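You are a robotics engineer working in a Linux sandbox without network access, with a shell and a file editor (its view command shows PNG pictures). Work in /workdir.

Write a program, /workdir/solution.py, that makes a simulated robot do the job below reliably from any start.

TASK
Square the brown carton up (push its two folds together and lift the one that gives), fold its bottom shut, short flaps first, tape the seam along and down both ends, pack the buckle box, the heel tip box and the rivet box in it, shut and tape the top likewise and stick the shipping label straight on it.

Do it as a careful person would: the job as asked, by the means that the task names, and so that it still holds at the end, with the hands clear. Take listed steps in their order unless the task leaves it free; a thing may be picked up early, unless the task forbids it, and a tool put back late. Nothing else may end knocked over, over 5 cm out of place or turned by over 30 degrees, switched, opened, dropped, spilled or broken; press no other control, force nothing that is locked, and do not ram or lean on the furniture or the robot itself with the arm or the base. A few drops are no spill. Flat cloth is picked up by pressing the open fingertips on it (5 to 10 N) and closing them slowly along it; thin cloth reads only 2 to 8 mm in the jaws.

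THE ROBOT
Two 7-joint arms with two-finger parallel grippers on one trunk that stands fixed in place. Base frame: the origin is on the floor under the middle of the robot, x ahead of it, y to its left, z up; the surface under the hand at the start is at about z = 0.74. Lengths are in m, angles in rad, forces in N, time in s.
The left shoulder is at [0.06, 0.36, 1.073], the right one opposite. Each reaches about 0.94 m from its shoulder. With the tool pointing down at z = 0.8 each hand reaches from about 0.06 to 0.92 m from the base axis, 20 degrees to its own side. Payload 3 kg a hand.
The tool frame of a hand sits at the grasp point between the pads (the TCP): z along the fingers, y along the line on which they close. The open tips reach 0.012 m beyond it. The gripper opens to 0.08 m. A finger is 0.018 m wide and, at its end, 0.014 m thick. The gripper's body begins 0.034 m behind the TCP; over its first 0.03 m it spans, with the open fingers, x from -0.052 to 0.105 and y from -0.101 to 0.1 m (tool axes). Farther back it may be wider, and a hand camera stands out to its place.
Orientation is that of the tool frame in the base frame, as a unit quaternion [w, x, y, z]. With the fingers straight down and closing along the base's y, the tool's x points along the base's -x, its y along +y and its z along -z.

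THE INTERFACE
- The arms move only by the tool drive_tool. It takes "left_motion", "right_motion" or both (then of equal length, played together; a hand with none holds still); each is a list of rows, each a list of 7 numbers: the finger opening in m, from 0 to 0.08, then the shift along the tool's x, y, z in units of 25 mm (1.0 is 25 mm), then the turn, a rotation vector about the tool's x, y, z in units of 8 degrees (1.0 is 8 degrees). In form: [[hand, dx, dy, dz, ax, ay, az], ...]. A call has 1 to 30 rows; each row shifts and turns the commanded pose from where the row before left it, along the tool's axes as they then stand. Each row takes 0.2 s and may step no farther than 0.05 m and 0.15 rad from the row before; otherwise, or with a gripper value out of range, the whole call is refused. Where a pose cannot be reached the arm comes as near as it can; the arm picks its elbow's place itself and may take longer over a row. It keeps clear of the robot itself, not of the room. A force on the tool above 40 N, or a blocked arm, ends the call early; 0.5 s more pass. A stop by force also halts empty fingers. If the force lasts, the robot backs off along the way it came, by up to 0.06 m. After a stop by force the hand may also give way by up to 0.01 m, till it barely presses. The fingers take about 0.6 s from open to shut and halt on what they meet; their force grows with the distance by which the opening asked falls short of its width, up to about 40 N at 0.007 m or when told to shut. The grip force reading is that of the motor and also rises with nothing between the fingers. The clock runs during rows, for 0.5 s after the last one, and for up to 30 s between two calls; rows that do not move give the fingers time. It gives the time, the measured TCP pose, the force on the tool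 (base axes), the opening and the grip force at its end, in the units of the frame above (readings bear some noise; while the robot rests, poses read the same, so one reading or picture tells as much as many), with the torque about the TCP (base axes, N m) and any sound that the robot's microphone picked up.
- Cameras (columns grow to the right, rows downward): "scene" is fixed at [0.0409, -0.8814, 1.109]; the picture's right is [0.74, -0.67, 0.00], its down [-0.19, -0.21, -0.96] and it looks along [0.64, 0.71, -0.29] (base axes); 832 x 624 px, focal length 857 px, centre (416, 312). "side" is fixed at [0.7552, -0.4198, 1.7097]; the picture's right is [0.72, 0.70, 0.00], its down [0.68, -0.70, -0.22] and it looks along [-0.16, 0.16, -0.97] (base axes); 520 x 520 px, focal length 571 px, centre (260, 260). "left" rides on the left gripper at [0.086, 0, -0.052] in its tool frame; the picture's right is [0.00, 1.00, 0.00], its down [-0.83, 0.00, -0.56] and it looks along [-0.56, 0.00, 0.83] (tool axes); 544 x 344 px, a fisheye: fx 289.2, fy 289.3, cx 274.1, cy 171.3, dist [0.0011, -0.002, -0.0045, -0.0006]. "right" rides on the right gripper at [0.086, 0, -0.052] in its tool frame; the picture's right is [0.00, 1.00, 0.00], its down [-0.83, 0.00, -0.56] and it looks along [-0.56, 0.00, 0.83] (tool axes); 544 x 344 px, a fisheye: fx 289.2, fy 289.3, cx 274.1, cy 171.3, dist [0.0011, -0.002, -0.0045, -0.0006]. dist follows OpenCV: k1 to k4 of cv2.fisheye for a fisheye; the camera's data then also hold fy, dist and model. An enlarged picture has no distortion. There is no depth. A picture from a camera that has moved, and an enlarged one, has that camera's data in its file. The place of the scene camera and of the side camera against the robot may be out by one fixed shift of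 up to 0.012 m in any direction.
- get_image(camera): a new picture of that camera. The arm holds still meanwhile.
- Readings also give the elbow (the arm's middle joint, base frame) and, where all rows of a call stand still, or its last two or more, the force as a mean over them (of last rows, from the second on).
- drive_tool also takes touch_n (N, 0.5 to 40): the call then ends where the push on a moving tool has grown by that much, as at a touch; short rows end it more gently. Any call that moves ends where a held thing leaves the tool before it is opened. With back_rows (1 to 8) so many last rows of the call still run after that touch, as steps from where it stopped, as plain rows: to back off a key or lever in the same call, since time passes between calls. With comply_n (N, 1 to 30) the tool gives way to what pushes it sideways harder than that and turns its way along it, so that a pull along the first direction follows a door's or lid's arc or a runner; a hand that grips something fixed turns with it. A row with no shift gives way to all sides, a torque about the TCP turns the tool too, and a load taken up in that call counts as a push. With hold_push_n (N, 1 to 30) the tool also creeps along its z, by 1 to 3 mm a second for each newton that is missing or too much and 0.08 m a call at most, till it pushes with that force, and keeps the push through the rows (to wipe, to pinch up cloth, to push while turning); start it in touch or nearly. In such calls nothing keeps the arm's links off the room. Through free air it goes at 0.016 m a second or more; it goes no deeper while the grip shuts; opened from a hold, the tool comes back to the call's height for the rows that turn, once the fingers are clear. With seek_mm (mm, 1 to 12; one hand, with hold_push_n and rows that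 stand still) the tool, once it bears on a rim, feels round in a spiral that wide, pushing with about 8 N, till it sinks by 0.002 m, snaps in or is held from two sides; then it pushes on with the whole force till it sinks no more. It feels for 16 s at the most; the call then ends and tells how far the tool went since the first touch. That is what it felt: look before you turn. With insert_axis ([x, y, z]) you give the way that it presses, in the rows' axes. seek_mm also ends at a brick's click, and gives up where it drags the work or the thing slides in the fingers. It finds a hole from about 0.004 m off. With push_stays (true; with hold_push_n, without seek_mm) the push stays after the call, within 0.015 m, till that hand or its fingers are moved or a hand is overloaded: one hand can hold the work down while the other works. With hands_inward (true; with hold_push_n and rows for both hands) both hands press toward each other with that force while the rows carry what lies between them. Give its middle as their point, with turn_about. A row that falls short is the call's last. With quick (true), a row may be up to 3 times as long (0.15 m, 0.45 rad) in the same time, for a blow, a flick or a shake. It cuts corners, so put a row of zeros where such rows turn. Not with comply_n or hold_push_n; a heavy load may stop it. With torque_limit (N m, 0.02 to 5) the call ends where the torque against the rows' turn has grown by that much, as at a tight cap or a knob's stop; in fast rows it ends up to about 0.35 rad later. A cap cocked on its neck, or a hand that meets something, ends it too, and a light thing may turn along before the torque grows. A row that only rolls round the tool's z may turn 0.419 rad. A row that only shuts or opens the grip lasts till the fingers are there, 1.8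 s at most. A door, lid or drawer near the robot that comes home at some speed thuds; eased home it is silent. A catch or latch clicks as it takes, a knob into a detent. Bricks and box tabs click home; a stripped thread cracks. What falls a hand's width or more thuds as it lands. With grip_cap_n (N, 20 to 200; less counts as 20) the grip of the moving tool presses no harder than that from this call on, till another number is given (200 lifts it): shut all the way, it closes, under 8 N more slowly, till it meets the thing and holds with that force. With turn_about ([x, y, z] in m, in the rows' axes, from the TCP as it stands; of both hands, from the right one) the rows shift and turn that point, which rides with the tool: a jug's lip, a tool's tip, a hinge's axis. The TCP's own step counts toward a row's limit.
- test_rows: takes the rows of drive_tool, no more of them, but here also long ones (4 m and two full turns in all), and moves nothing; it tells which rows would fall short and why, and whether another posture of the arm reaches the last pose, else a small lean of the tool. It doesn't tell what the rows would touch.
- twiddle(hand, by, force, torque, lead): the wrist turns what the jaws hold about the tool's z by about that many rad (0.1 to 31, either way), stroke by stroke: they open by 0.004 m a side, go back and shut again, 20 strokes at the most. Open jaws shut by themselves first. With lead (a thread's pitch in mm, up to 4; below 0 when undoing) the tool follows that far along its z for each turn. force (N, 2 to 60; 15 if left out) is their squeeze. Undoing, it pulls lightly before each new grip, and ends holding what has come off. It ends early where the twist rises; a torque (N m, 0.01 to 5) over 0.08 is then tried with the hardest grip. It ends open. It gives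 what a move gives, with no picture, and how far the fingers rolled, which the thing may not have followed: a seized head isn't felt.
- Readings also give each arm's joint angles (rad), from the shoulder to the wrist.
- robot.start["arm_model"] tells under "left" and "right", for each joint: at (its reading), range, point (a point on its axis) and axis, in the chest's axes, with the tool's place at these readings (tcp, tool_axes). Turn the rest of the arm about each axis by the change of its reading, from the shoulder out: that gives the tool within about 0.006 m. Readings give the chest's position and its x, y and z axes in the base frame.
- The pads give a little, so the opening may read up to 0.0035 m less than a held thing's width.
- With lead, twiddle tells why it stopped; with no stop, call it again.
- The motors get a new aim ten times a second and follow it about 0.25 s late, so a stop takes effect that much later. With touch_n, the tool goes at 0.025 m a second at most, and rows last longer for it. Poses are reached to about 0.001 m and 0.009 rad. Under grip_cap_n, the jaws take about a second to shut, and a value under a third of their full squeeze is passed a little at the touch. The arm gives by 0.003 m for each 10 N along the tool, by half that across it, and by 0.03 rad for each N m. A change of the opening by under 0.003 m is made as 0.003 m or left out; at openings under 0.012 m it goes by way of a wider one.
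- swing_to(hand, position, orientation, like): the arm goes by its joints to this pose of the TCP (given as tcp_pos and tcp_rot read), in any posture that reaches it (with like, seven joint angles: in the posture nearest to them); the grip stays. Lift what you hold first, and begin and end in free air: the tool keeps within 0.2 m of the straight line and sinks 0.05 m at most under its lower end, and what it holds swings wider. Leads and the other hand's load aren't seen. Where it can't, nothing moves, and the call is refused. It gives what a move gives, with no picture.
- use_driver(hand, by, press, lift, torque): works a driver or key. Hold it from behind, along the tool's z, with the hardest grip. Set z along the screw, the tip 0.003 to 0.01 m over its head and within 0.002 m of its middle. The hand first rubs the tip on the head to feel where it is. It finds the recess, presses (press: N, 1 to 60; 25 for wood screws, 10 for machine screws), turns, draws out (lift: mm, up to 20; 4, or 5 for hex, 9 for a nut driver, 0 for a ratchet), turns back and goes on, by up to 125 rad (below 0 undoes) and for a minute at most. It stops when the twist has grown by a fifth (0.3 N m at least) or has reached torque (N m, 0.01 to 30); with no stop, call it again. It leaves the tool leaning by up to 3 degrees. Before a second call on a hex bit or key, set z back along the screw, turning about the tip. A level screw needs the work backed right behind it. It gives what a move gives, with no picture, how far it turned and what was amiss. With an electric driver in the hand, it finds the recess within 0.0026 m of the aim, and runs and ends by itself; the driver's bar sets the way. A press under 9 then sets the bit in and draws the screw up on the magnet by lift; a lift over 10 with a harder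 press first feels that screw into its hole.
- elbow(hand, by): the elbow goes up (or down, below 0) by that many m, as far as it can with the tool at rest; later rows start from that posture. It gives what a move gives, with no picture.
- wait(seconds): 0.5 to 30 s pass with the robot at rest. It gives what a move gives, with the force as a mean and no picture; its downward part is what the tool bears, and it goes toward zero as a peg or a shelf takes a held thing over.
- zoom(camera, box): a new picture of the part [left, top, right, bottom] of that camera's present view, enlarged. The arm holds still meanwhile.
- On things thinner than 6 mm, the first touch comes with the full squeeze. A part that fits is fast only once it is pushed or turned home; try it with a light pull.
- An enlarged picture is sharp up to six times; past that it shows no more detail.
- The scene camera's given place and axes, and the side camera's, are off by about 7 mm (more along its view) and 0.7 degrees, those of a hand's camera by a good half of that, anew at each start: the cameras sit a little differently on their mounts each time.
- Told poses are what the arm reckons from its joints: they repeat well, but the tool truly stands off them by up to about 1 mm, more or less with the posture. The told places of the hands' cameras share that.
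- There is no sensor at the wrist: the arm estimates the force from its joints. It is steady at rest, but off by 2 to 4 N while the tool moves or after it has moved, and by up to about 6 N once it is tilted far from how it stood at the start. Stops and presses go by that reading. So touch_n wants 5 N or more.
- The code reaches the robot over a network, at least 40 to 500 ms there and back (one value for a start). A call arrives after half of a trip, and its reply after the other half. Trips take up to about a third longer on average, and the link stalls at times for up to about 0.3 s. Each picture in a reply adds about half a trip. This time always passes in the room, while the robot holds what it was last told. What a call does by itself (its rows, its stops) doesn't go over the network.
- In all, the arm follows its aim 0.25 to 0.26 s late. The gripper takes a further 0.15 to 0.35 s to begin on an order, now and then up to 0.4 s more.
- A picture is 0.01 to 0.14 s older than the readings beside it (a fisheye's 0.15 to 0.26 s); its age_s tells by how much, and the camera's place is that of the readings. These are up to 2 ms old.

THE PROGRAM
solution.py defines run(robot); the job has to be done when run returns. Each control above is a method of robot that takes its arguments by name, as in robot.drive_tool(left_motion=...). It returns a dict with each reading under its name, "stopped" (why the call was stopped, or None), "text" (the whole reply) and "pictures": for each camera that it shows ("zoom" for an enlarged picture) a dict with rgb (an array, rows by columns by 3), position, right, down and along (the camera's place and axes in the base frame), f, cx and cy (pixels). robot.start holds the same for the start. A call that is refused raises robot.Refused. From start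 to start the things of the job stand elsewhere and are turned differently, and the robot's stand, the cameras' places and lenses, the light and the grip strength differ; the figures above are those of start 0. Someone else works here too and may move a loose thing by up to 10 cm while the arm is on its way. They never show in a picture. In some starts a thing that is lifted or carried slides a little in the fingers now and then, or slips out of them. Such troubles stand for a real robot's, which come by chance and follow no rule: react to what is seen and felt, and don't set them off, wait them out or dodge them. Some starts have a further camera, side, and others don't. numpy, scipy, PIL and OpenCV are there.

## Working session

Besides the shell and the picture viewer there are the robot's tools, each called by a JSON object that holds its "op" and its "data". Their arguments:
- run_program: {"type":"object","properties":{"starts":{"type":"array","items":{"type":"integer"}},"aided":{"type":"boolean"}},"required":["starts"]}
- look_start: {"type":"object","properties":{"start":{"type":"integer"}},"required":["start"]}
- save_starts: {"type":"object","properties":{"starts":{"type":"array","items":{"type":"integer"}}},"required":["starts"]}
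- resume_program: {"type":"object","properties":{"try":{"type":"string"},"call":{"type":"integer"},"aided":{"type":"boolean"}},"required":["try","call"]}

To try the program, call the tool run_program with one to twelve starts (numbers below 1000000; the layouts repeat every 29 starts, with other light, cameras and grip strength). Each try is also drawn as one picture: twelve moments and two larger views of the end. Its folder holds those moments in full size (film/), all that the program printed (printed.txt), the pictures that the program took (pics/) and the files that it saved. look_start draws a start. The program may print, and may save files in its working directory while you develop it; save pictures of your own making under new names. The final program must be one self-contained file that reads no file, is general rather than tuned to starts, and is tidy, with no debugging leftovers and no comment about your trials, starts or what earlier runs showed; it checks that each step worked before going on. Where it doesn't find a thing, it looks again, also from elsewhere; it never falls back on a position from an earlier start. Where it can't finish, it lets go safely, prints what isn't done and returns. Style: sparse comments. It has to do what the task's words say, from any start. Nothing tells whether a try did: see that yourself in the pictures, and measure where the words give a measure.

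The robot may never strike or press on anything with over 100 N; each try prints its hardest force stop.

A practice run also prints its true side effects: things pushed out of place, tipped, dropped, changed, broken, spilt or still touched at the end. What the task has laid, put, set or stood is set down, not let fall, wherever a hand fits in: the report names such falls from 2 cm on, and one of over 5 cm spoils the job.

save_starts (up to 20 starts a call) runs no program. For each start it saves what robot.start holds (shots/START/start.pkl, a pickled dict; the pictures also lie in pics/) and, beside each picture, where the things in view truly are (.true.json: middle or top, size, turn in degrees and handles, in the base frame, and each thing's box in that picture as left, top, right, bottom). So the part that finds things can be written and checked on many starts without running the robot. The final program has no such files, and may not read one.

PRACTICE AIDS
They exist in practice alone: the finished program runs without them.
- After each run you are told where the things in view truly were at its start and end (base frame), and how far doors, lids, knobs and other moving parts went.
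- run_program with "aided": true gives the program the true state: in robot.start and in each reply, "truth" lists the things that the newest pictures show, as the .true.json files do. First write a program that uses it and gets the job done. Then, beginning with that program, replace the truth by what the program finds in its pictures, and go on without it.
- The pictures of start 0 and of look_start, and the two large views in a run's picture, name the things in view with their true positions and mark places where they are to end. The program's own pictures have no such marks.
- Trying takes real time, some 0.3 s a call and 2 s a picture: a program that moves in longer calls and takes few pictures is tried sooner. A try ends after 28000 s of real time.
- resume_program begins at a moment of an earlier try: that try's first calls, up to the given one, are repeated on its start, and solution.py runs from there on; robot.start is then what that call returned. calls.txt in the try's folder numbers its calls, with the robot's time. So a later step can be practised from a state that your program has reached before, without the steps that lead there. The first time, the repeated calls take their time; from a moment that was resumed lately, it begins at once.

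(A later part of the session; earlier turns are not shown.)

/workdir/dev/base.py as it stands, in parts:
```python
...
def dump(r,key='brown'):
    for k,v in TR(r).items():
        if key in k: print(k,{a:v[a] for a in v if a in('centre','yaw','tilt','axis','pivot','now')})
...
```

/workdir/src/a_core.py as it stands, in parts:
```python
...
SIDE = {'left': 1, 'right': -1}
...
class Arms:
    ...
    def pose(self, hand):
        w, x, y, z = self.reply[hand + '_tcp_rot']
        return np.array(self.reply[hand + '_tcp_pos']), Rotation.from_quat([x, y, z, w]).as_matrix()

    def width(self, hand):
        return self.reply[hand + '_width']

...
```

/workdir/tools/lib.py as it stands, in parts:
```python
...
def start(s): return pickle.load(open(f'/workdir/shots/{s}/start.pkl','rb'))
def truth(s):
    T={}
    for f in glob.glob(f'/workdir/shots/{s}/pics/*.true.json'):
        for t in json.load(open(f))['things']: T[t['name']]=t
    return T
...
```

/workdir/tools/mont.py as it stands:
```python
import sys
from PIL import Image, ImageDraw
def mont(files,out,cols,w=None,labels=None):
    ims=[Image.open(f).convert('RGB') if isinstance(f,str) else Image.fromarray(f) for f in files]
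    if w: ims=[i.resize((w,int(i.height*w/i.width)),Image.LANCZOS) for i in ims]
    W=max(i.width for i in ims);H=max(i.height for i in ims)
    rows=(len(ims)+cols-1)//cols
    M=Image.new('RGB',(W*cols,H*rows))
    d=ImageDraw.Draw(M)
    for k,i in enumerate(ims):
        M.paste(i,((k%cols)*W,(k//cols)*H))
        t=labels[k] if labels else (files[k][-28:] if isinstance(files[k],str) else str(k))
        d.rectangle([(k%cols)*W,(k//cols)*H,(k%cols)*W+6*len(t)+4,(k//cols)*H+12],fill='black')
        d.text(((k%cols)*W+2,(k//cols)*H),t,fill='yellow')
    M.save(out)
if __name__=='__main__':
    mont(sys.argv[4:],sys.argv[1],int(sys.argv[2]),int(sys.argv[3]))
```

```bash
cd /workdir && for n in 036 037 039 040 041 042 043 044; do echo "=== $n"; sed -n '/^def run/,$p' runs/${n}_start0/solution.py; done
```

```text
=== 036
def run(robot):
    b=Bot(robot); b.w['left']=0.05; b.w['right']=0.0
    def sh(t): sh2(b,t)
    c,e,n=A(0.554,-0.261,0),A(1,0,0),A(0,1,0)
    b.move('right',*gpose(c-e*0.14+UP*0.87,-e,60),step=0.01); b.move('right',*gpose(c-e*0.14+UP*0.88-n*0.15,-e,60),step=0.02)
    b.move('left',b.cmd['left'][0]+UP*0.03,step=0.01); b.move('left',b.cmd['left'][0]+UP*0.08+n*0.12)
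    G=A(0.58,-0.684,0.769); Rg=Rz(-4); R=Rg@DOWN
    b.move('right',*gpose(c-e*0.05+UP*0.92-n*0.25,-e,60),step=0.02)
    b.move('right',G+Rg@GRIP+UP*0.2,R,step=0.02,turn=0.08); b.move('right',G+Rg@GRIP+UP*0.02,step=0.02); b.move('right',G+Rg@GRIP,step=0.004); gun_truth(b)
    b.move('right',w=0.05); b.move('right',G+Rg@GRIP+UP*0.25)
    c,e,n=box_frame(robot.get_image(camera='side')); print(c,e); gun_truth(b)
    S={'left':1,'right':-1}
    def clamp(P,half,t): return {h:(P+n*s*(half+0.012),rot(n,t-45)@toward(frame(-n*s,e),UP),0.04) for h,s in S.items()}
    P=c-e*0.03+UP*0.879
    for h,like in(('left',[0.1,0.7,0.5,1.8,1.8,1,0.6]),('right',[-0.2,0.5,-0.2,2,1.4,1.8,0.6])):
        p,R,w=clamp(P+UP*0.13,0.14,0)[h]; swing(b,h,p,R,like)
    b.show(); sh('swung')
    both(b,clamp(P+UP*0.05,0.10,0)); both(b,clamp(P,0.10,0)); both(b,clamp(P,0.0795,0),step=0.005); sh('touch')
    both(b,clamp(P,0.075,0)); sh('clamp'); robot.get_image(camera='scene')
    P1=A(0.575,P[1],0.96)
    both(b,clamp(P+UP*0.02,0.075,0),step=0.005); sh('lift'); both(b,clamp(P1,0.075,0),step=0.015); sh('lift')
    for t in(30,60,90): both(b,clamp(P1,0.075,t),turn=0.08); sh(t)
    robot.get_image(camera='scene')
    P2=A(0.575,P[1],0.8785); both(b,clamp(P2+UP*0.015,0.075,90),step=0.015); both(b,clamp(P2,0.075,90),step=0.004); sh('down')
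    both(b,clamp(P2,0.10,90),step=0.006); sh('free'); b.show(); both(b,clamp(P2+UP*0.13,0.14,90))
    robot.get_image(camera='scene'); dump(robot.get_image(camera='side'),'top flap')
=== 037
def run(robot):
    b=Bot(robot); b.w['left']=0.04; b.w['right']=0.04
    def sh(t): sh2(b,t)
    X,Y=A(1,0,0),A(0,1,0)
    b.move('right',b.cmd['right'][0]-Y*0.08+UP*0.05); swing(b,'right',A(0.45,-0.55,1.05),DOWN,[0,-0.3,0,2.4,0,1,0])
    C=A(0.557,-0.262,0.8485); g=A(-0.096,0,0.1065); R0=toward(frame(X,UP),Y)
    b.move('left',b.cmd['left'][0]+Y*0.06+UP*0.06)
    swing(b,'left',C+g-X*0.03+Y*0.2+UP*0.05,R0,[0.7,0.5,0.6,2.1,-2,1.6,0.9]); b.show(); sh('swung')
    b.move('left',C+g-X*0.045+Y*0.2); b.move('left',C+g-X*0.045); b.move('left',C+g,step=0.01); sh('at')
    b.move('left',w=0.0,grip_cap_n=30); b.move('left'); sh('pinch')
    b.move('left',C+g+UP*0.02,step=0.005); sh('lift')
    rv=Rot.from_matrix(DOWN@R0.T).as_rotvec(); C1=A(0.53,-0.25,0.92); C0=C+UP*0.07
    b.move('left',C0+g,step=0.015)
    for k0 in(0,10,20):
        b.play({'left':[(C0+(C1-C0)*k/30+Rot.from_rotvec(rv*k/30).as_matrix()@g,Rot.from_rotvec(rv*k/30).as_matrix()@R0,0.0) for k in range(k0+1,k0+11)]}); sh(k0)
    robot.get_image(camera='scene')
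    Q=DOWN@R0.T; C2=A(0.53,-0.25,0.74+0.05)
    b.move('left',C2+Q@g+UP*0.025,step=0.015); sh('near'); b.move('left',C2+Q@g,step=0.004); sh('down')
    b.move('left',w=0.03); b.move('left',b.cmd['left'][0]+UP*0.1); sh('up')
    r=robot.get_image(camera='side'); dump(r,'top flap'); dump(r,'inside'); dump(r,'wall')
    B=TR(r)['buckle box']; Rb=toward(frame(-UP,Rz(B['yaw'])[:,1]),-Y); p=A(*B['centre'][:2],0.782)
    b.move('left',p+UP*0.22,Rb,0.08); b.move('left',p+UP*0.03); b.move('left',p,step=0.01); b.move('left',w=0.0,grip_cap_n=25); b.move('left'); shr(b,'grip','left')
    b.move('left',p+UP*0.2,step=0.025); shr(b,'lifted','left')
    b.move('left',A(0.53,-0.25,0.98)); b.move('left',A(0.53,-0.25,0.89),step=0.015); shr(b,'in','left')
    robot.get_image(camera='scene')
    b.move('left',w=0.075); shr(b,'drop','left'); b.move('left',A(0.53,-0.2,1.05)); print(b.last['text'][-300:])
    robot.get_image(camera='side')
=== 039
def run(robot):
    b=Bot(robot); b.w['left']=0.075; b.w['right']=0.04; DZ[0]=-0.0735
    X,Y=A(1,0,0),A(0,1,0)
    def sh(t): sh2(b,t)
    r=robot.get_image(camera='side'); T=TR(r); c,e,n=box_frame(r); print(c,e,n)
    for name,p,dy in(('heel tip box',A(0.522,0.048,0.784),0.056),('rivet box',A(0.604,0.064,0.778),-0.056)):
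        Rb=toward(frame(-UP,Rz(101)[:,1]),-X+0.3*Y)
        b.move('left',p+UP*0.22,Rb,0.075); b.move('left',p+UP*0.03); b.move('left',p,step=0.01); shr(b,'open','left'); b.move('left',w=0.0,grip_cap_n=20); b.move('left'); shr(b,'grip','left')
        b.move('left',p+UP*0.2,step=0.025); shr(b,'lifted','left')
        b.move('left',c+Y*dy+UP*0.98,DOWN); b.move('left',c+Y*dy+UP*0.892,step=0.015); shr(b,'in','left')
        b.move('left',w=b.last['left_width']+0.008); shr(b,'drop','left'); b.move('left',c+Y*dy+UP*1.0)
    r=robot.get_image(camera='left'); dump(r,'box')
    c,e,n=box_frame(r); print(c,e)
    N={'left':-e,'right':e}
    def pose(h,t,off=0): return short_pose(c,N[h],-n,t,off)
    b.move('left',A(0.5,0.0,1.05))
    both(b,{h:(pose(h,0,0.04)[0]+UP*0.08,*pose(h,0)[1:]) for h in N}); b.show()
    both(b,{h:pose(h,0,0.015) for h in N}); sh('near')
    def arc(a0,a1):
        b.play({h:[pose(h,t) for t in np.linspace(a0,a1,int(abs(a1-a0)/4)+2)[1:]] for h in N}); sh(a1)
    arc(-10,60); arc(60,115); b.show(); b.last=robot.wait(seconds=8); arc(115,50)
    both(b,{h:(b.cmd[h][0]+UP*0.08+N[h]*0.1,b.cmd[h][1],0.03) for h in N}); sh('free')
    b.move('left',A(0.5,0.1,1.05),DOWN)
    r=robot.get_image(camera='side'); c,e,n=box_frame(r); print(c,e); dump(r,'box')
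    # drag-turn by the far long flap
    g=c+X*0.077+UP*0.8915; R=toward(frame(-UP,X),-Y)
    b.move('right',g+UP*0.08,R,0.03); b.show(); b.move('right',g,step=0.02); b.move('right',w=0.0,grip_cap_n=200); b.move('right'); shr(b,'pinch')
    for a in(-15,-30,-60,-90):
        b.move('right',c+Rz(a)@(g-c)+UP*0.002,Rz(a)@R,turn=0.07); shr(b,a)
    b.move('right',w=0.03); b.move('right',b.cmd['right'][0]+UP*0.1); shr(b,'up')
    robot.get_image(camera='side')
=== 040
def run(robot):
    b=Bot(robot); b.w['left']=0.075; b.w['right']=0.04; DZ[0]=-0.0735
    X,Y=A(1,0,0),A(0,1,0)
    def sh(t): sh2(b,t)
    r=robot.get_image(camera='side'); T=TR(r); c,e,n=box_frame(r); print(c,e,n)
    b.w['left']=0.0; R=rot(X,-15)@DOWN; print(R[:,2])
    b.move('left',c-Y*0.05+UP*0.98,R); b.move('left',c-Y*0.062+UP*0.902,step=0.015); shr(b,'in','left')
    b.move('left',w=b.last['left_width']+0.008); shr(b,'drop','left'); b.move('left',c-Y*0.03+UP*1.0)
    r=robot.get_image(camera='left'); dump(r,'box')
    c,e,n=box_frame(r); print(c,e)
    N={'left':-e,'right':e}
    def pose(h,t,off=0): return short_pose(c,N[h],-n,t,off)
    b.move('left',A(0.5,0.0,1.05))
    both(b,{h:(pose(h,0,0.04)[0]+UP*0.08,*pose(h,0)[1:]) for h in N}); b.show()
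    both(b,{h:pose(h,0,0.015) for h in N}); sh('near')
    def arc(a0,a1):
        b.play({h:[pose(h,t) for t in np.linspace(a0,a1,int(abs(a1-a0)/4)+2)[1:]] for h in N}); sh(a1)
    arc(-10,60); arc(60,115); b.show(); b.last=robot.wait(seconds=8); arc(115,50)
    both(b,{h:(b.cmd[h][0]+UP*0.08+N[h]*0.1,b.cmd[h][1],0.03) for h in N}); sh('free')
    b.move('left',A(0.5,0.1,1.05),DOWN)
    r=robot.get_image(camera='side'); c,e,n=box_frame(r); print(c,e); dump(r,'box')
    # drag-turn by the far long flap
    g=c+X*0.077+UP*0.8915; R=toward(frame(-UP,X),-Y)
    b.move('right',g+UP*0.08,R,0.03); b.show(); b.move('right',g,step=0.02); b.move('right',w=0.0,grip_cap_n=200); b.move('right'); shr(b,'pinch')
    for a in(-15,-30,-60,-90):
        b.move('right',c+Rz(a)@(g-c)+UP*0.002,Rz(a)@R,turn=0.07); shr(b,a)
    b.move('right',w=0.03); b.move('right',b.cmd['right'][0]+UP*0.1); shr(b,'up')
    robot.get_image(camera='side')
=== 041
def run(robot):
    b=Bot(robot); b.w['left']=0.03; b.w['right']=0.03; dz=DZ[0]=-0.0735
    X,Y=A(1,0,0),A(0,1,0)
    def sh(t): sh2(b,t)
    c,e,n=A(0.528,-0.251,0),X,Y; Z=UP*dz
    R=toward(frame(-UP,e),-n); P=c-n*0.04+UP*(0.908+0.012-0.001)+Z
    H=c+n*0.077+UP*0.912+Z; RL=toward(frame(e,n),UP); g=UP*0.055-e*0.097
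    b.move('left',A(0.48,0.0,1.05),Rz(-90)@DOWN); b.show()
    b.move('left',H+g-e*0.04+UP*0.12+n*0.05,RL); b.show()
    b.move('left',H+g-e*0.04,RL,0.03); sh('left')
    b.move('right',P+UP*0.13,R,0.08); b.move('right',P+UP*0.045); b.move('right',P,step=0.005); sh('hold')
    b.move('left',H+g,step=0.01); b.move('left',w=0.0,grip_cap_n=40); b.move('left'); sh('pinch')
    def roll(a0,a1):
        b.play({'left':[(H+rot(e,t)@g,rot(e,t)@RL,0.0) for t in np.linspace(a0,a1,int(abs(a1-a0)/3)+2)[1:]]}); sh(a1)
    roll(0,40)
    b.move('right',P+UP*0.04,step=0.01); sh('let go'); b.move('right',P+UP*0.13); sh('up')
    roll(40,68); b.show()
    H2=c-n*0.077+UP*0.912+Z
    def pose(t,off=0): return flap_pose(H2,-n,t,0.062,45,off,0.04)
    p,R,w=pose(0,0.04); b.move('right',p+UP*0.08,R,w); b.move('right',*pose(0,0.015))
    def arc(a0,a1):
        b.play({'right':[pose(t) for t in np.linspace(a0,a1,int(abs(a1-a0)/3)+2)[1:]]}); sh(a1)
    arc(-10,30); arc(30,90); robot.get_image(camera='scene')
    b.last=robot.wait(seconds=3)
    arc(90,40); b.move('right',b.cmd['right'][0]+UP*0.1-n*0.15); sh('right out')
    roll(68,40); b.move('left',w=0.025); sh('open')
    b.move('left',b.cmd['left'][0]+rot(e,40)@UP*0.04-e*0.01,step=0.01); sh('left out')
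    b.move('left',b.cmd['left'][0]+UP*0.1)
    c,e,n=box_frame(robot.get_image(camera='side')); print(c,e); e,n=-e,-n
    p,R,w=hold_pose(c,e,n,30); b.move('left',p+UP*0.15+n*0.1,Rz(-90)@DOWN); b.move('left',p+UP*0.1,R); b.show(); sh('swung')
    b.move('left',p+UP*0.02,R,w)
    for a0,a1 in((30,60),(60,90)):
        b.play({'left':[hold_pose(c,e,n,t) for t in np.linspace(a0,a1,7)[1:]]}); sh(a1)
    b.move('left',*hold_pose(c,e,n,90,down=0.003)); sh('press')
    r=robot.get_image(camera='side'); c,e,n=box_frame(r); e,n=-e,-n; g=TR(r)['red tape gun']; print(g)
    G=A(*g['centre']); Rg=Rz(g['yaw']); R=Rg@DOWN
    b.move('right',G+Rg@GRIP+UP*0.15,R,0.06); b.move('right',G+Rg@GRIP)
    b.move('right',w=0.0,grip_cap_n=200); b.move('right'); b.move('right',b.cmd['right'][0]+UP*0.03,step=0.005)
    b.move('right',b.cmd['right'][0]+UP*0.2,step=0.03); gun_truth(b); robot.get_image(camera='right')
    P=c+e*(0.107+0.03)+UP*0.865+Z
    b.move('right',*gpose(P+UP*0.1-n*0.15,-e,95),step=0.03,turn=0.1); b.show()
    b.move('right',*gpose(P+UP*0.1,-e,95),step=0.03); b.move('right',*gpose(P,-e,95),step=0.02); shg(b,'ready'); b.show()
    robot.get_image(camera='scene'); robot.get_image(camera='right')
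    off=A(0.001,-0.002,0.003)
    def go(x,z,al=95,step=0.005):
        P0=go.P; a0=go.a; P=c+e*x+UP*z+off+Z; k=int(max(np.linalg.norm(P-P0)/step,abs(al-a0)/3))+1
        b.play({'right':[gpose(P0+(P-P0)*i/k,-e,a0+(al-a0)*i/k) for i in range(1,k+1)]}); go.P,go.a=P,al; shg(b,f'{x:.4f},{z:.3f},{al}')
    go.P=P; go.a=95
    go(0.116,0.865); go(0.116,0.905); go(0.116,0.915); go(0.112,0.921); go(0.104,0.922); go(0.04,0.922)
    p,R=b.cmd['left']; b.move('left',p+UP*0.03,step=0.01); b.move('left',p+UP*0.05+n*0.2); shg(b,'left off')
    go(-0.02,0.922,75); go(-0.085,0.922,42)
    P=c+e*0.055+n*0.05+UP*0.926+Z; R=rot(e,-20)@toward(frame(-UP,e),n)
    b.move('left',P+UP*0.05+n*0.12,R,0.05); b.move('left',P+UP*0.03); b.move('left',P-UP*0.001,step=0.005); shg(b,'left on')
    go(-0.108,0.922,42); go(-0.118,0.919,42); go(-0.122,0.912,42); go(-0.120,0.903,42); go(-0.1165,0.895,42); go(-0.1165,0.865,42); go(-0.1175,0.865,60)
    robot.get_image(camera='scene')
    go(-0.14,0.87,60); robot.get_image(camera='right')
    b.move('right',*gpose(c-e*0.14+UP*0.88-n*0.15+Z,-e,60),step=0.02)
    b.move('left',b.cmd['left'][0]+UP*0.03,step=0.01); b.move('left',b.cmd['left'][0]+UP*0.08+n*0.12)
    b.move('right',*gpose(c-e*0.05+UP*0.92-n*0.25,-e,60),step=0.02); R=Rg@DOWN
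    b.move('right',G+Rg@GRIP+UP*0.2,R,step=0.03,turn=0.1); b.move('right',G+Rg@GRIP+UP*0.02,step=0.02); b.move('right',G+Rg@GRIP,step=0.004); gun_truth(b)
    b.move('right',w=0.05); b.move('right',G+Rg@GRIP+UP*0.25)
    r=robot.get_image(camera='side'); dump(r,'tape'); dump(r,'label')
    L=A(0.722,-0.034,0.815)
    for az,el in((0,60),(-60,35)):
        b.move('left',*look_pose(L,0.22,az,el)); cam=robot.get_image(camera='left')['pictures']['left']; zoom_at(robot,'left',L,0.1,cam)
=== 042
def run(robot):
    b=Bot(robot); b.w['left']=0.03; b.w['right']=0.03; dz=DZ[0]=-0.0735
    X,Y=A(1,0,0),A(0,1,0)
    def sh(t): sh2(b,t)
    c,e,n=A(0.528,-0.251,0),X,Y; Z=UP*dz
    c=A(0.528,-0.249,0); b.w['left']=0.034; b.w['right']=0.04; g=dict(centre=[0.59,-0.685,0.769],yaw=-3)
    G=A(*g['centre']); Rg=Rz(g['yaw']); R=Rg@DOWN
    b.move('right',G+Rg@GRIP+UP*0.15,R,0.06); b.move('right',G+Rg@GRIP)
    b.move('right',w=0.0,grip_cap_n=200); b.move('right'); b.move('right',b.cmd['right'][0]+UP*0.03,step=0.005)
    b.move('right',b.cmd['right'][0]+UP*0.2,step=0.03); gun_truth(b); robot.get_image(camera='right')
    P=c+e*(0.107+0.03)+UP*0.865+Z
    b.move('right',*gpose(P+UP*0.1-n*0.15,-e,95),step=0.03,turn=0.1)
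    b.move('right',*gpose(P+UP*0.1,-e,95),step=0.03); b.move('right',*gpose(P,-e,95),step=0.02)
    robot.get_image(camera='scene'); robot.get_image(camera='right')
    off=A(0.001,-0.002,0.003)
    def go(x,z,al=95,step=0.005):
        P0=go.P; a0=go.a; P=c+e*x+UP*z+off+Z; k=int(max(np.linalg.norm(P-P0)/step,abs(al-a0)/3))+1
        b.play({'right':[gpose(P0+(P-P0)*i/k,-e,a0+(al-a0)*i/k) for i in range(1,k+1)]}); go.P,go.a=P,al; print(x,z,al,roller(b)-c-Z,b.last['right_contact_force'],b.last['right_ft_torque'][1],b.last['left_contact_force'],TR(b.last).get('brown carton',{}).get('centre'))
    go.P=P; go.a=95
    go(0.116,0.865); go(0.116,0.905); go(0.116,0.915); go(0.112,0.921); go(0.104,0.922); go(0.04,0.922)
    p,R=b.cmd['left']; b.move('left',p+UP*0.03,step=0.01); b.move('left',p+UP*0.05+n*0.2)
    go(-0.02,0.922,75); go(-0.085,0.922,42)
    P=c+e*0.055+n*0.05+UP*0.926+Z; R=rot(e,-20)@toward(frame(-UP,e),n)
    b.move('left',P+UP*0.05+n*0.12,R,0.05); b.move('left',P+UP*0.03); b.move('left',P-UP*0.001,step=0.005); print(b.last['left_contact_force'])
    go(-0.108,0.922,42); go(-0.118,0.919,42); go(-0.122,0.912,42); go(-0.120,0.903,42); go(-0.1165,0.895,42); go(-0.1165,0.865,42); go(-0.1175,0.865,60)
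    robot.get_image(camera='scene')
    go(-0.14,0.87,60); robot.get_image(camera='right')
    b.move('right',*gpose(c-e*0.14+UP*0.88-n*0.15+Z,-e,60),step=0.02)
    b.move('left',b.cmd['left'][0]+UP*0.03,step=0.01); b.move('left',b.cmd['left'][0]+UP*0.08+n*0.12)
    b.move('right',*gpose(c-e*0.05+UP*0.92-n*0.25,-e,60),step=0.02); R=Rg@DOWN
    b.move('right',G+Rg@GRIP+UP*0.2,R,step=0.03,turn=0.1); b.move('right',G+Rg@GRIP+UP*0.02,step=0.02); b.move('right',G+Rg@GRIP,step=0.004); gun_truth(b)
    b.move('right',w=0.05); b.move('right',G+Rg@GRIP+UP*0.25)
    r=robot.get_image(camera='side'); dump(r,'tape'); dump(r,'label')
    L=A(0.722,-0.034,0.815)
    for az,el in((0,60),(-60,35)):
        b.move('left',*look_pose(L,0.22,az,el)); cam=robot.get_image(camera='left')['pictures']['left']; zoom_at(robot,'left',L,0.1,cam)
=== 043
def run(robot):
    b=Bot(robot); b.w['left']=0.05; b.w['right']=0.05; dz=DZ[0]=-0.0735
    X,Y=A(1,0,0),A(0,1,0); c=A(0.528,-0.249,0)
    sc=robot.get_image(camera='scene')['pictures']['scene']
    zoom_at(robot,'scene',c-X*0.107+UP*0.8,0.09,sc)
    zoom_at(robot,'scene',A(0.83,-0.42,0.79),0.09,sc)
    P=c+X*0.107+UP*0.80
    b.move('right',A(0.62,-0.5,1.05)); b.move('right',*look_pose(P,0.22,125,50)); cam=robot.get_image(camera='right')['pictures']['right']; zoom_at(robot,'right',P,0.12,cam)
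    b.move('right',A(0.5,-0.55,1.05),DOWN)
    L=A(0.722,-0.034,0.815); u=Rz(-1)[:,0]; pit=np.radians(40)
    z=u*np.cos(pit)-UP*np.sin(pit); R=toward(frame(z,UP),np.cross(UP,u)); tip=L-u*(0.045-0.013); p=tip-z*0.012
    b.move('left',p-u*0.04+UP*0.12,R,0.03); b.show()
    b.move('left',p-u*0.04); b.move('left',p,step=0.008); shr(b,'at','left')
    zoom_at(robot,'scene',L,0.08,sc)
    b.move('left',w=0.0,grip_cap_n=20); b.move('left'); print(b.last['left_width'],b.last['left_contact_force']); dump(b.last,'shipping')
    zoom_at(robot,'scene',L,0.08,sc)
    b.move('left',p-u*0.01+UP*0.02,step=0.005); print(b.last['left_width'],b.last['left_contact_force']); dump(b.last,'shipping')
    zoom_at(robot,'scene',L,0.08,sc)
    b.move('left',p-u*0.05+UP*0.1,step=0.01); print(b.last['left_width'],b.last['left_contact_force']); dump(b.last,'shipping')
    zoom_at(robot,'scene',L+UP*0.07-u*0.04,0.1,sc); robot.get_image(camera='left')
=== 044
def run(robot):
    b=Bot(robot); b.w['left']=0.0; b.w['right']=0.05; dz=DZ[0]=-0.0735
    X,Y=A(1,0,0),A(0,1,0); c=A(0.528,-0.249,0); top=0.8402
    sc=robot.get_image(camera='scene')['pictures']['scene']
    E=c+X*0.045+Y*0.039+UP*top
    def pose(a,pit,r=0.0765,up=0):
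        z=X*np.cos(np.radians(pit))-UP*np.sin(np.radians(pit)); R=toward(frame(z,UP),Y)
        tip=E+r*(-X*np.cos(np.radians(a))+UP*np.sin(np.radians(a)))+UP*up
        return tip-z*0.012,R,0.0
    def info(t):
        l=TR(b.last).get('shipping label',{}); print(t,l.get('centre'),l.get('yaw'),l.get('tilt'),b.last['left_contact_force'],b.last['right_contact_force'],b.last.get('sound',''))
    def pic(): zoom_at(robot,'scene',E-X*0.05+UP*0.015,0.085,sc)
    b.move('left',*pose(46,40,up=0.05)); b.move('left',*pose(46,40,up=0.004),step=0.01); info('hover'); pic()
    b.move('left',*pose(46,40,up=-0.001),step=0.002); info('touch'); pic()
    b.play({'left':[pose(a,np.interp(a,[10,46],[52,40]),0.076) for a in np.linspace(44,28,7)]}); info(28); pic()
    b.play({'left':[pose(a,np.interp(a,[10,46],[52,40]),0.0755) for a in np.linspace(26,10,7)]}); info(10); pic()
    b.move('left',w=0.012); info('open'); pic()
    p,R=b.cmd['left']; b.move('left',p-X*0.025+UP*0.012,step=0.004); info('back'); pic()
    b.move('left',p-X*0.06+UP*0.06,step=0.01); info('up'); pic()
```

```bash
cd /workdir && cat > dev/log.py <<'EOF'


# ---- dev only
import pickle
LOG = []
def snap(arms, cam, tag):
    r = arms.robot.get_image(camera=cam)
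    c = dict(r['pictures'][cam]); n = len(LOG)
    cv2.imwrite(f'my_{n:03d}_{tag}.png', c.pop('rgb')[..., ::-1])
    LOG.append(dict(tag=tag, hand=cam, cam=c, file=f'my_{n:03d}_{tag}.png', truth={t['name']: t for t in r.get('truth', [])}, pose={h: arms.pose(h) for h in SIDE}, w={h: arms.width(h) for h in SIDE}))
    pickle.dump(LOG, open('log.pkl', 'wb'))
    return LOG[-1]['truth']
EOF
cat tools/lib.py; cat tools/v.sh; cat tools/lay.py; ls runs | tail -15; cat runs/045_start0/printed.txt | tail -5 2>/dev/null
```

```text
import json,glob,sys,os
from PIL import Image
exec(open('/workdir/dev/base.py').read()); exec(open('/workdir/dev/cam.py').read())
sys.path.insert(0,'/workdir/tools')
from mont import mont
def loadpic(f):
    f=f.replace('.png','').replace('.json',''); c=json.load(open(f+'.json'))
    c={k:(np.array(v) if isinstance(v,list) else v) for k,v in c.items()}
    c['rgb']=np.array(Image.open(f+'.png').convert('RGB')); return c
def start(s): return pickle.load(open(f'/workdir/shots/{s}/start.pkl','rb'))
def truth(s):
    T={}
    for f in glob.glob(f'/workdir/shots/{s}/pics/*.true.json'):
        for t in json.load(open(f))['things']: T[t['name']]=t
    return T
def lastrun(k=-1): return sorted(glob.glob('/workdir/runs/*'),key=lambda f:int(os.path.basename(f).split('_')[0]))[k]
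exec(open('/workdir/dev/kin.py').read())
def margin(arm,q): return np.minimum(q-arm.lim[:,0],arm.lim[:,1]-q)
def follow(arm,path,q,pull=0.02):
    out=[]
    for p,R in path:
        q,e=arm.ik(p,R,q,iters=12,pull=pull,margin=0.02); out.append((q,e))
    return out
def best(arm,path,n=12,seed=0):
    rng=np.random.default_rng(seed); res=[]
    for k in range(n):
        q=arm.at if k==0 else rng.uniform(arm.lim[:,0]*0.7,arm.lim[:,1]*0.7)
        q,e=arm.ik(*path[0],q,iters=80,pull=0.05)
        if e>3e-3: continue
        o=follow(arm,path,q); res.append((max(e for q,e in o),min(margin(arm,q).min() for q,e in o),o[0][0],o[-1][0],min(arm.fk(q)[2][3][2] for q,e in o)))
    return sorted(res,key=lambda r:(r[0]>2e-3,-r[1]))
def interp(a,b,n):
    rv=Rot.from_matrix(a[1].T@b[1]).as_rotvec()
    return [(a[0]+(b[0]-a[0])*k/n,a[1]@Rot.from_rotvec(rv*k/n).as_matrix()) for k in range(1,n+1)]
#!/bin/bash
# v.sh cols width [run] : montage of all pictures the last run took itself
R=${3:-$(ls -d /workdir/runs/* | sort -V | tail -1)}
python3 /workdir/tools/mont.py /workdir/v/m.png $1 $2 $(ls $R/pics/*.png | grep -v /000_ | ${SEL:-cat})
exec(open('/workdir/tools/lib.py').read())
ims=[]
def rect(im,c,size,yaw,col,f):
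    R=Rz(yaw)[:2,:2]; P=np.array([[1,1],[1,-1],[-1,-1],[-1,1]])*np.array(size[:2])/2@R.T+np.array(c[:2])
    cv2.polylines(im,[np.round(f(P)).astype(np.int32)],True,col,1)
for s in range(29):
    S=start(s); T=truth(s); c=S['pictures'].get('side') or S['pictures']['scene']
    res=0.004; x0,x1,y0,y1=0.25,1.1,-0.9,0.5
    im=ortho(S['pictures']['scene'],0.74,x0,x1,y0,y1,res).copy()
    if 'side' in S['pictures']:
        o=ortho(c,0.74,x0,x1,y0,y1,res); m=o.sum(2)>0; im[m]=o[m]
    f=lambda P: np.stack([(y1-P[...,1])/res,(x1-P[...,0])/res],-1)
    line=f'{s:2d} '
    for k,col in(('order board',(255,0,0)),('shipping label',(0,0,255)),('red tape gun',(255,0,255))):
        if k in T: t=T[k]; rect(im,t['centre'],t['size'],t['yaw'],col,f); line+=f"{k[:5]} {t['centre'][0]:.2f},{t['centre'][1]:.2f},{t['yaw']:.0f} | "
    t=T.get('brown carton',dict(centre=[0,0,0],yaw=0)); cc=A(*t['centre'])+Rz(t['yaw'])[:,0]*0.075; rect(im,cc,(0.36,0.246),t['yaw'],(0,255,0),f)
    line+=f"flat {cc[0]:.2f},{cc[1]:.2f},{t['yaw']:.0f}"
    cv2.putText(im,str(s),(3,14),0,0.5,(255,255,0),1); ims.append(im); s>24 and print(line)
while len(ims)%5: ims.append(ims[0]*0)
Image.fromarray(np.vstack([np.hstack(ims[i:i+5]) for i in range(0,len(ims),5)])).save('/workdir/v/m.png')
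042_start0
043_start0
044_start0
045_start1
045_start13
045_start15
045_start2
045_start21
045_start23
045_start24
045_start26
045_start27
045_start4
045_start7
045_start8cat: runs/045_start0/printed.txt: No such file or directory
```

```bash
cd /workdir && python3 tools/lay.py >/dev/null; python3 - <<'EOF'
exec(open('/workdir/tools/lib.py').read())
fs=sorted(glob.glob('/workdir/runs/045_*/my_000_survey.png'))
mont('/workdir/v/m2.png',3,544,fs) if False else None
print(open('/workdir/tools/mont.py').read())
EOF
python3 tools/mont.py v/m2.png 3 544 runs/045_*/my_000_survey.png
```

```text
import sys
from PIL import Image, ImageDraw
def mont(files,out,cols,w=None,labels=None):
    ims=[Image.open(f).convert('RGB') if isinstance(f,str) else Image.fromarray(f) for f in files]
    if w: ims=[i.resize((w,int(i.height*w/i.width)),Image.LANCZOS) for i in ims]
    W=max(i.width for i in ims);H=max(i.height for i in ims)
    rows=(len(ims)+cols-1)//cols
    M=Image.new('RGB',(W*cols,H*rows))
    d=ImageDraw.Draw(M)
    for k,i in enumerate(ims):
        M.paste(i,((k%cols)*W,(k//cols)*H))
        t=labels[k] if labels else (files[k][-28:] if isinstance(files[k],str) else str(k))
        d.rectangle([(k%cols)*W,(k//cols)*H,(k%cols)*W+6*len(t)+4,(k//cols)*H+12],fill='black')
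        d.text(((k%cols)*W+2,(k//cols)*H),t,fill='yellow')
    M.save(out)
if __name__=='__main__':
    mont(sys.argv[4:],sys.argv[1],int(sys.argv[2]),int(sys.argv[3]))
```

View /workdir/v/m.png

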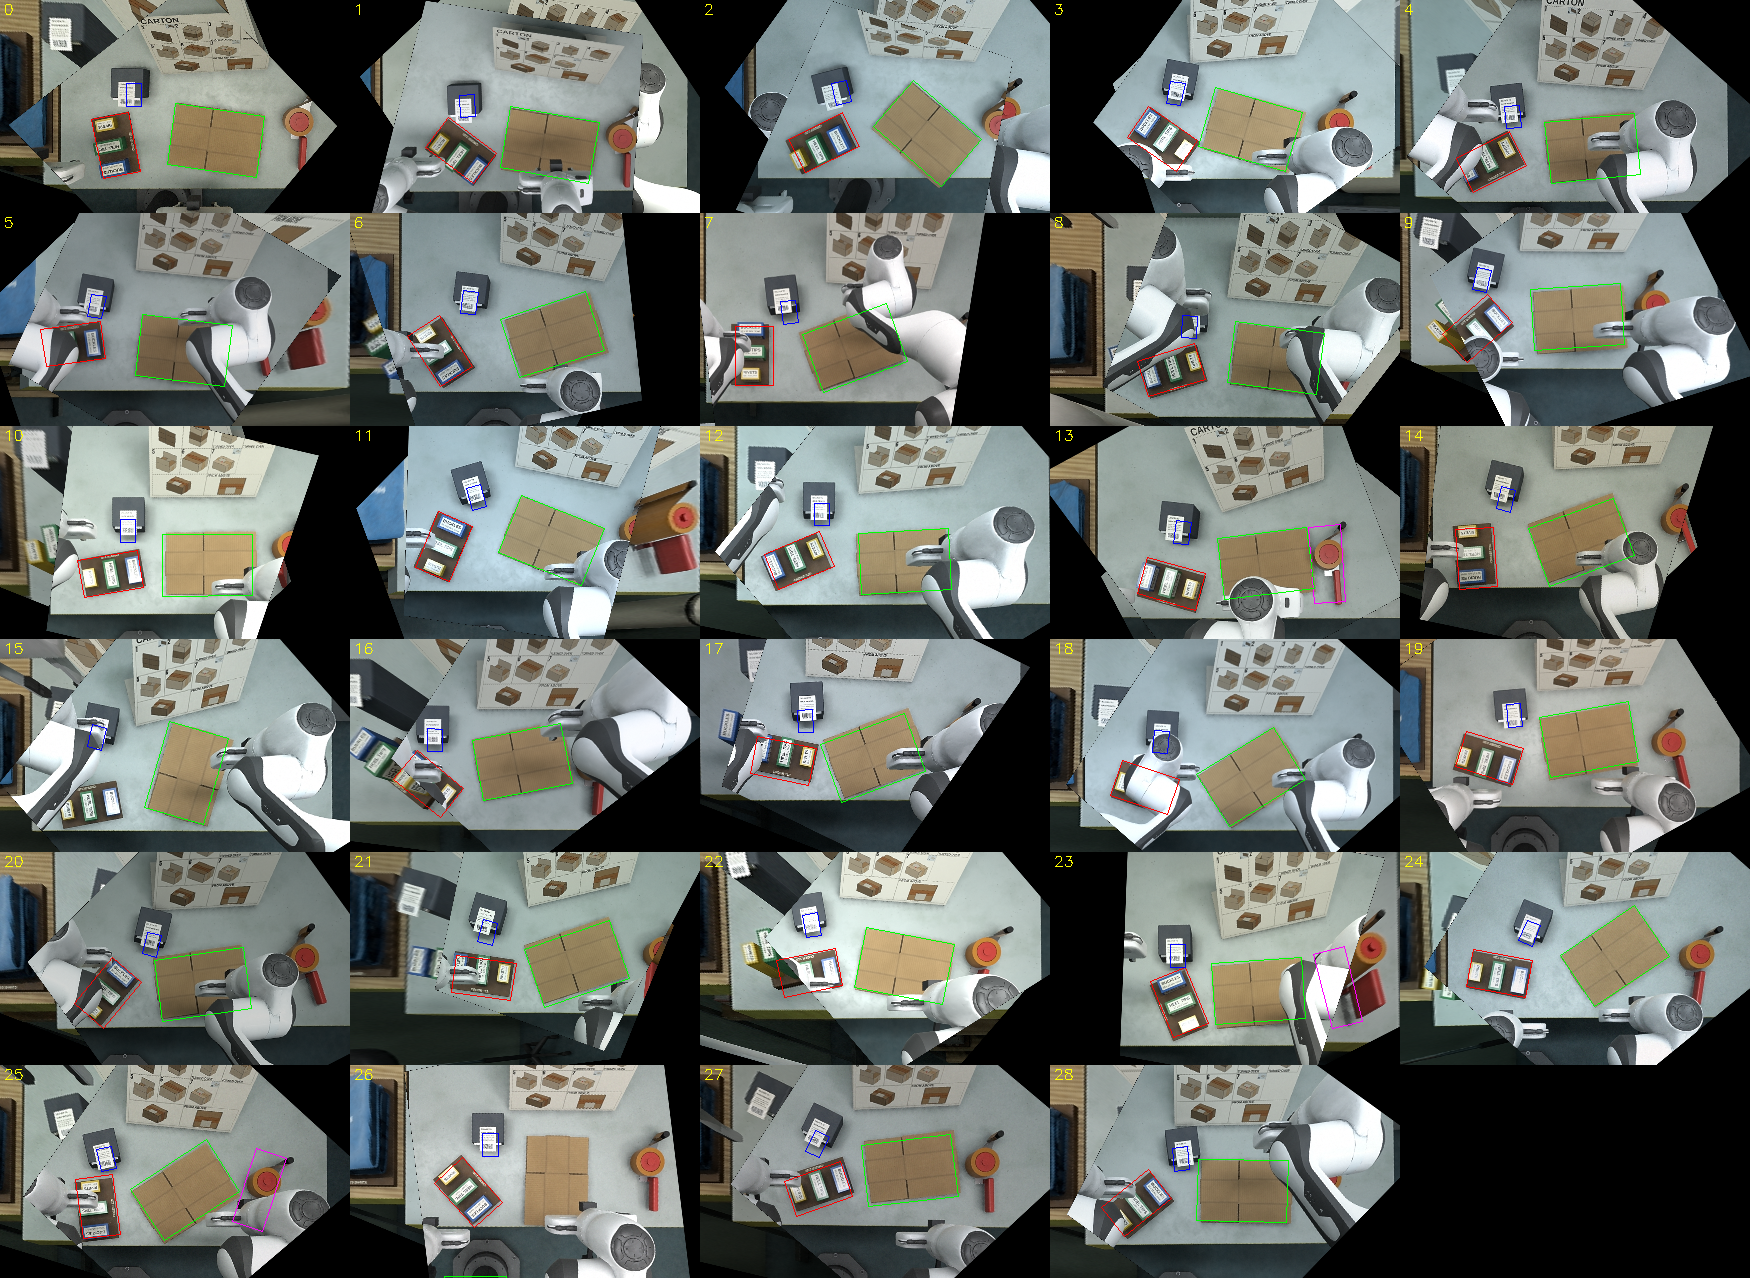

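View /workdir/v/m2.png

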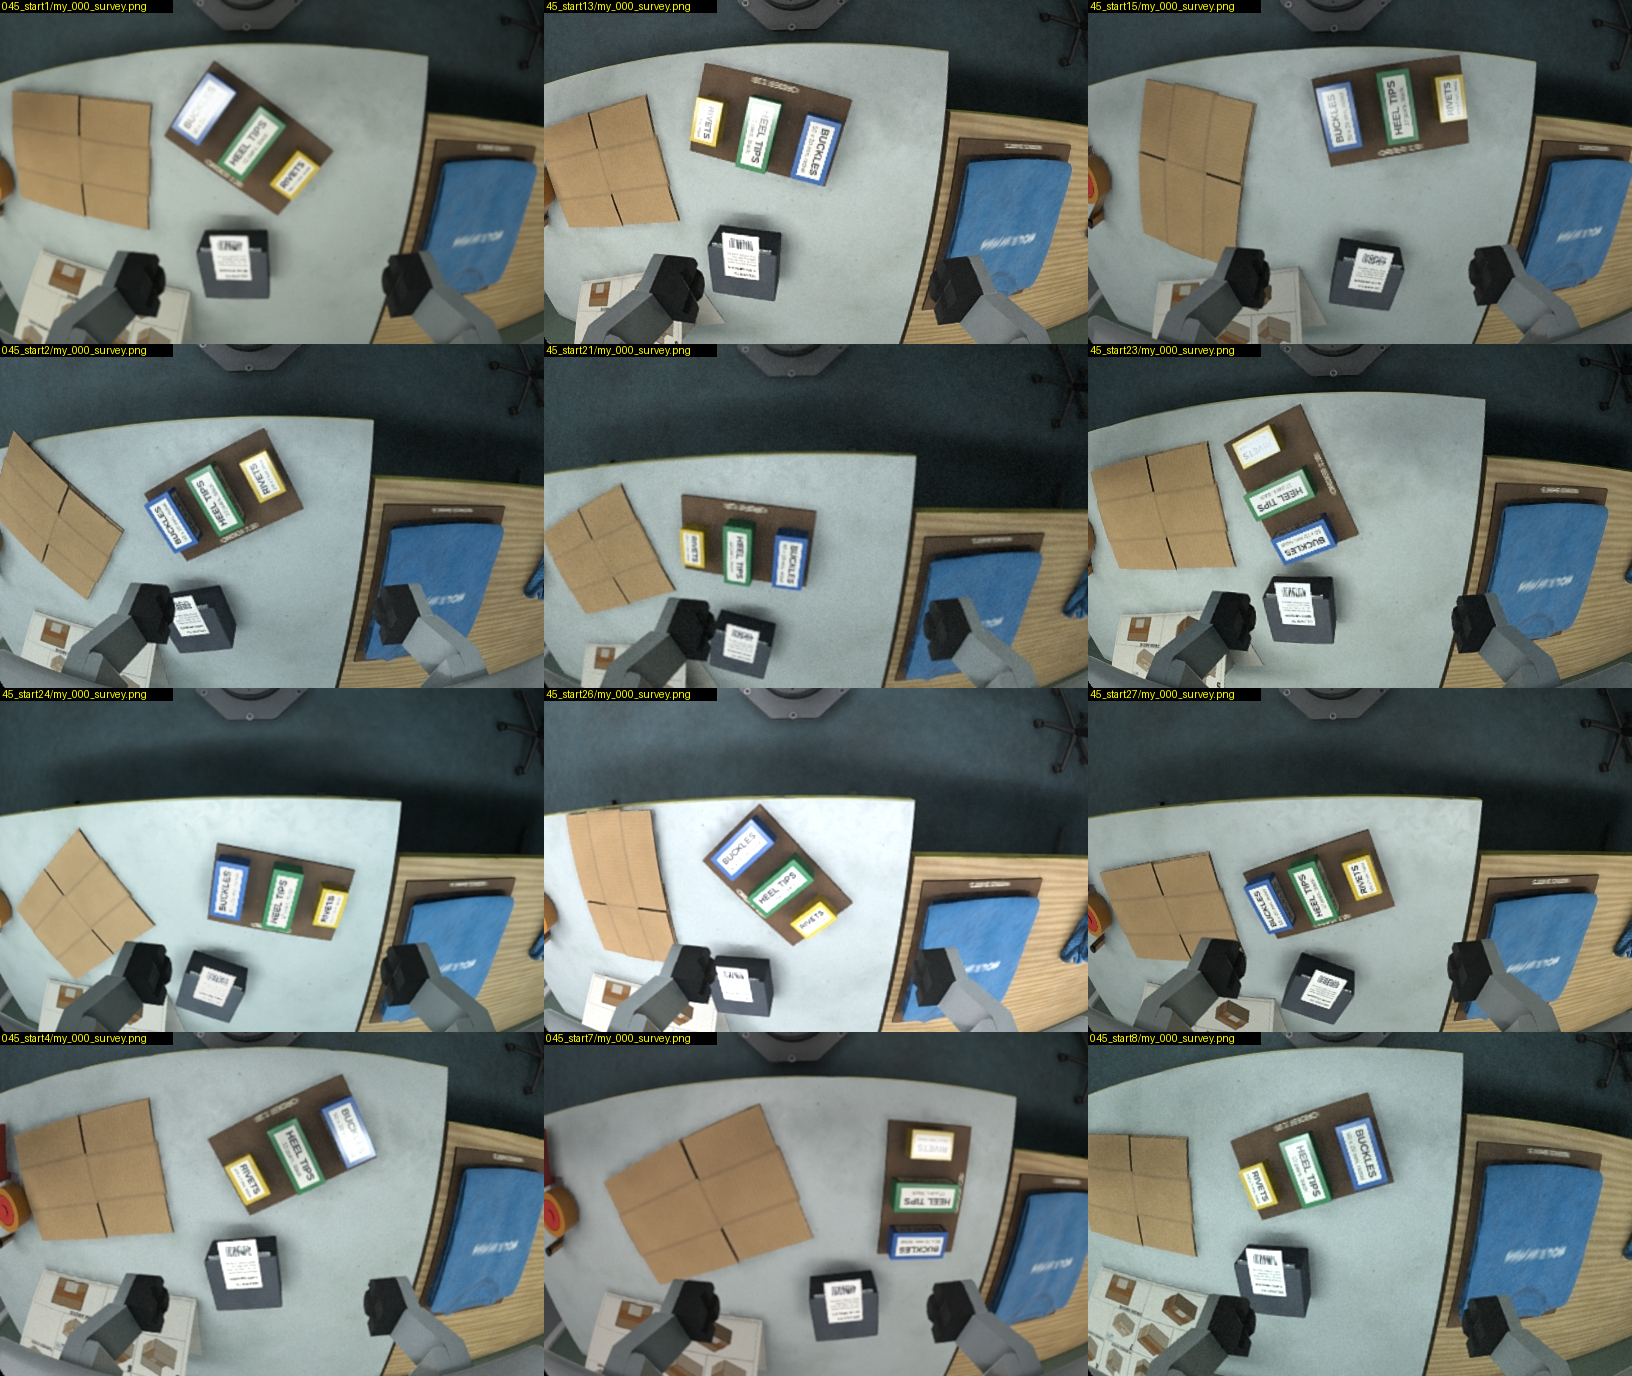

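```bash
cd /workdir && ls runs/045_start1 runs/045_start1/pics; cat runs/045_start1/pics/*left.json | head -c 900; echo; python3 - <<'EOF'
exec(open('/workdir/tools/lib.py').read())
for s in range(0,32,3):
    S=start(s); T=truth(s); c=S['pictures']['scene']
    print(s,np.round(c['position'],2),np.round(c['along'],2),round(c['f']),'side' in S['pictures'],[round(S['pictures'][h]['f'],1) for h in('left','right')],T.get('shipping label',{}).get('centre',[0,0,0])[2],T.get('buckle box',{}).get('centre',[0,0,0])[2],T.get('buckle box',{}).get('size'), np.round(S['left_tcp_pos'],2),np.round(S['right_tcp_pos'],2))
print(S.keys()); print({k:v for k,v in S['pictures']['left'].items() if k!='rgb'})
print(sum('side' in start(s)['pictures'] for s in range(32)))
EOF
```

```text
runs/045_start1:
calls.txt
film
film.png
my_000_survey.png
pics
printed.txt
solution.py

runs/045_start1/pics:
000_left.json
000_left.png
000_right.json
000_right.png
000_scene.json
000_scene.png
000_side.json
000_side.png
002_left.json
002_left.png
{"position": [0.4784, 0.1396, 1.0544], "right": [-0.0011, 1.0, -0.0012], "down": [0.8258, 0.0015, 0.5639], "along": [0.5639, -0.0004, -0.8258], "f": 289.2, "cx": 274.1, "cy": 171.3, "fy": 289.3, "dist": [0.0011, -0.002, -0.0045, -0.0006], "model": "fisheye", "age_s": 0.183}{"position": [0.3796, 0.0999, 1.2], "right": [-0.0026, 1.0, -0.0012], "down": [0.9373, 0.0028, 0.3483], "along": [0.3483, -0.0002, -0.9373], "f": 289.2, "cx": 274.1, "cy": 171.3, "fy": 289.3, "dist": [0.0011, -0.002, -0.0045, -0.0006], "model": "fisheye", "age_s": 0.19}
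0 [ 0.04 -0.88  1.11] [ 0.64  0.71 -0.29] 857 True [289.2, 289.2] 0.815 0.766 [0.1, 0.052, 0.036] [0.55 0.03 1.09] [ 0.41 -0.32  1.02]
3 [0.33 0.54 1.23] [ 0.28 -0.84 -0.47] 774 True [289.2, 289.2] 0.815 0.766 [0.1, 0.052, 0.036] [0.41 0.06 1.08] [ 0.45 -0.3   1.  ]
6 [ 0.26 -0.9   1.04] [ 0.45  0.86 -0.22] 767 True [289.2, 289.2] 0.815 0.766 [0.1, 0.052, 0.036] [0.53 0.14 1.01] [ 0.44 -0.27  1.03]
9 [ 0.1  -0.64  1.13] [ 0.7   0.63 -0.34] 854 True [289.2, 289.2] 0.815 0.766 [0.1, 0.052, 0.036] [0.53 0.18 1.02] [ 0.6  -0.22  1.01]
12 [ 0.12 -0.9   1.19] [ 0.55  0.72 -0.41] 769 True [289.2, 289.2] 0.815 0.766 [0.1, 0.052, 0.036] [0.66 0.21 1.05] [ 0.49 -0.31  1.06]
15 [ 0.17 -0.82  1.21] [ 0.48  0.76 -0.44] 798 True [289.2, 289.2] 0.815 0.766 [0.1, 0.052, 0.036] [0.56 0.19 1.05] [ 0.52 -0.31  1.  ]
18 [ 0.14 -0.91  1.18] [ 0.49  0.79 -0.37] 766 True [289.2, 289.2] 0.815 0.766 [0.1, 0.052, 0.036] [0.48 0.06 1.01] [ 0.44 -0.35  1.07]
21 [ 0.38 -1.08  1.07] [ 0.36  0.9  -0.25] 724 True [289.2, 289.2] 0.815 0.766 [0.1, 0.052, 0.036] [0.52 0.03 1.03] [ 0.45 -0.43  1.06]
24 [ 0.6  -1.03  1.16] [ 0.09  0.91 -0.4 ] 740 True [289.2, 289.2] 0.815 0.766 [0.1, 0.052, 0.036] [0.41 0.04 1.06] [ 0.45 -0.31  0.99]
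27 [ 0.04 -1.12  1.33] [ 0.56  0.73 -0.39] 857 True [289.2, 289.2] 0.815 0.766 [0.1, 0.052, 0.036] [0.57 0.14 1.02] [ 0.42 -0.31  1.02]
30 [0.16 0.54 1.15] [ 0.43 -0.83 -0.35] 845 True [289.2, 289.2] 0.815 0.766 [0.1, 0.052, 0.036] [0.62 0.15 0.99] [ 0.57 -0.32  1.01]
dict_keys(['stopped', 'text', 'clock', 'left_tcp_pos', 'left_tcp_rot', 'left_contact_force', 'left_ft_torque', 'left_width', 'left_grasp_force', 'left_joint angles', 'left_elbow', 'right_tcp_pos', 'right_tcp_rot', 'right_contact_force', 'right_ft_torque', 'right_width', 'right_grasp_force', 'right_joint angles', 'right_elbow', 'chest position', 'chest axes', 'pictures', 'arm_model'])
{'position': array([0.532 , 0.1483, 1.0383]), 'right': array([-0.0037,  1.    ,  0.0012]), 'down': array([0.8264, 0.0024, 0.563 ]), 'along': array([ 0.563 ,  0.0031, -0.8264]), 'f': 289.2, 'cx': 274.1, 'cy': 171.3, 'fy': 289.3, 'dist': array([ 0.0011, -0.002 , -0.0045, -0.0006]), 'model': 'fisheye', 'age_s': 0.249}
32
```

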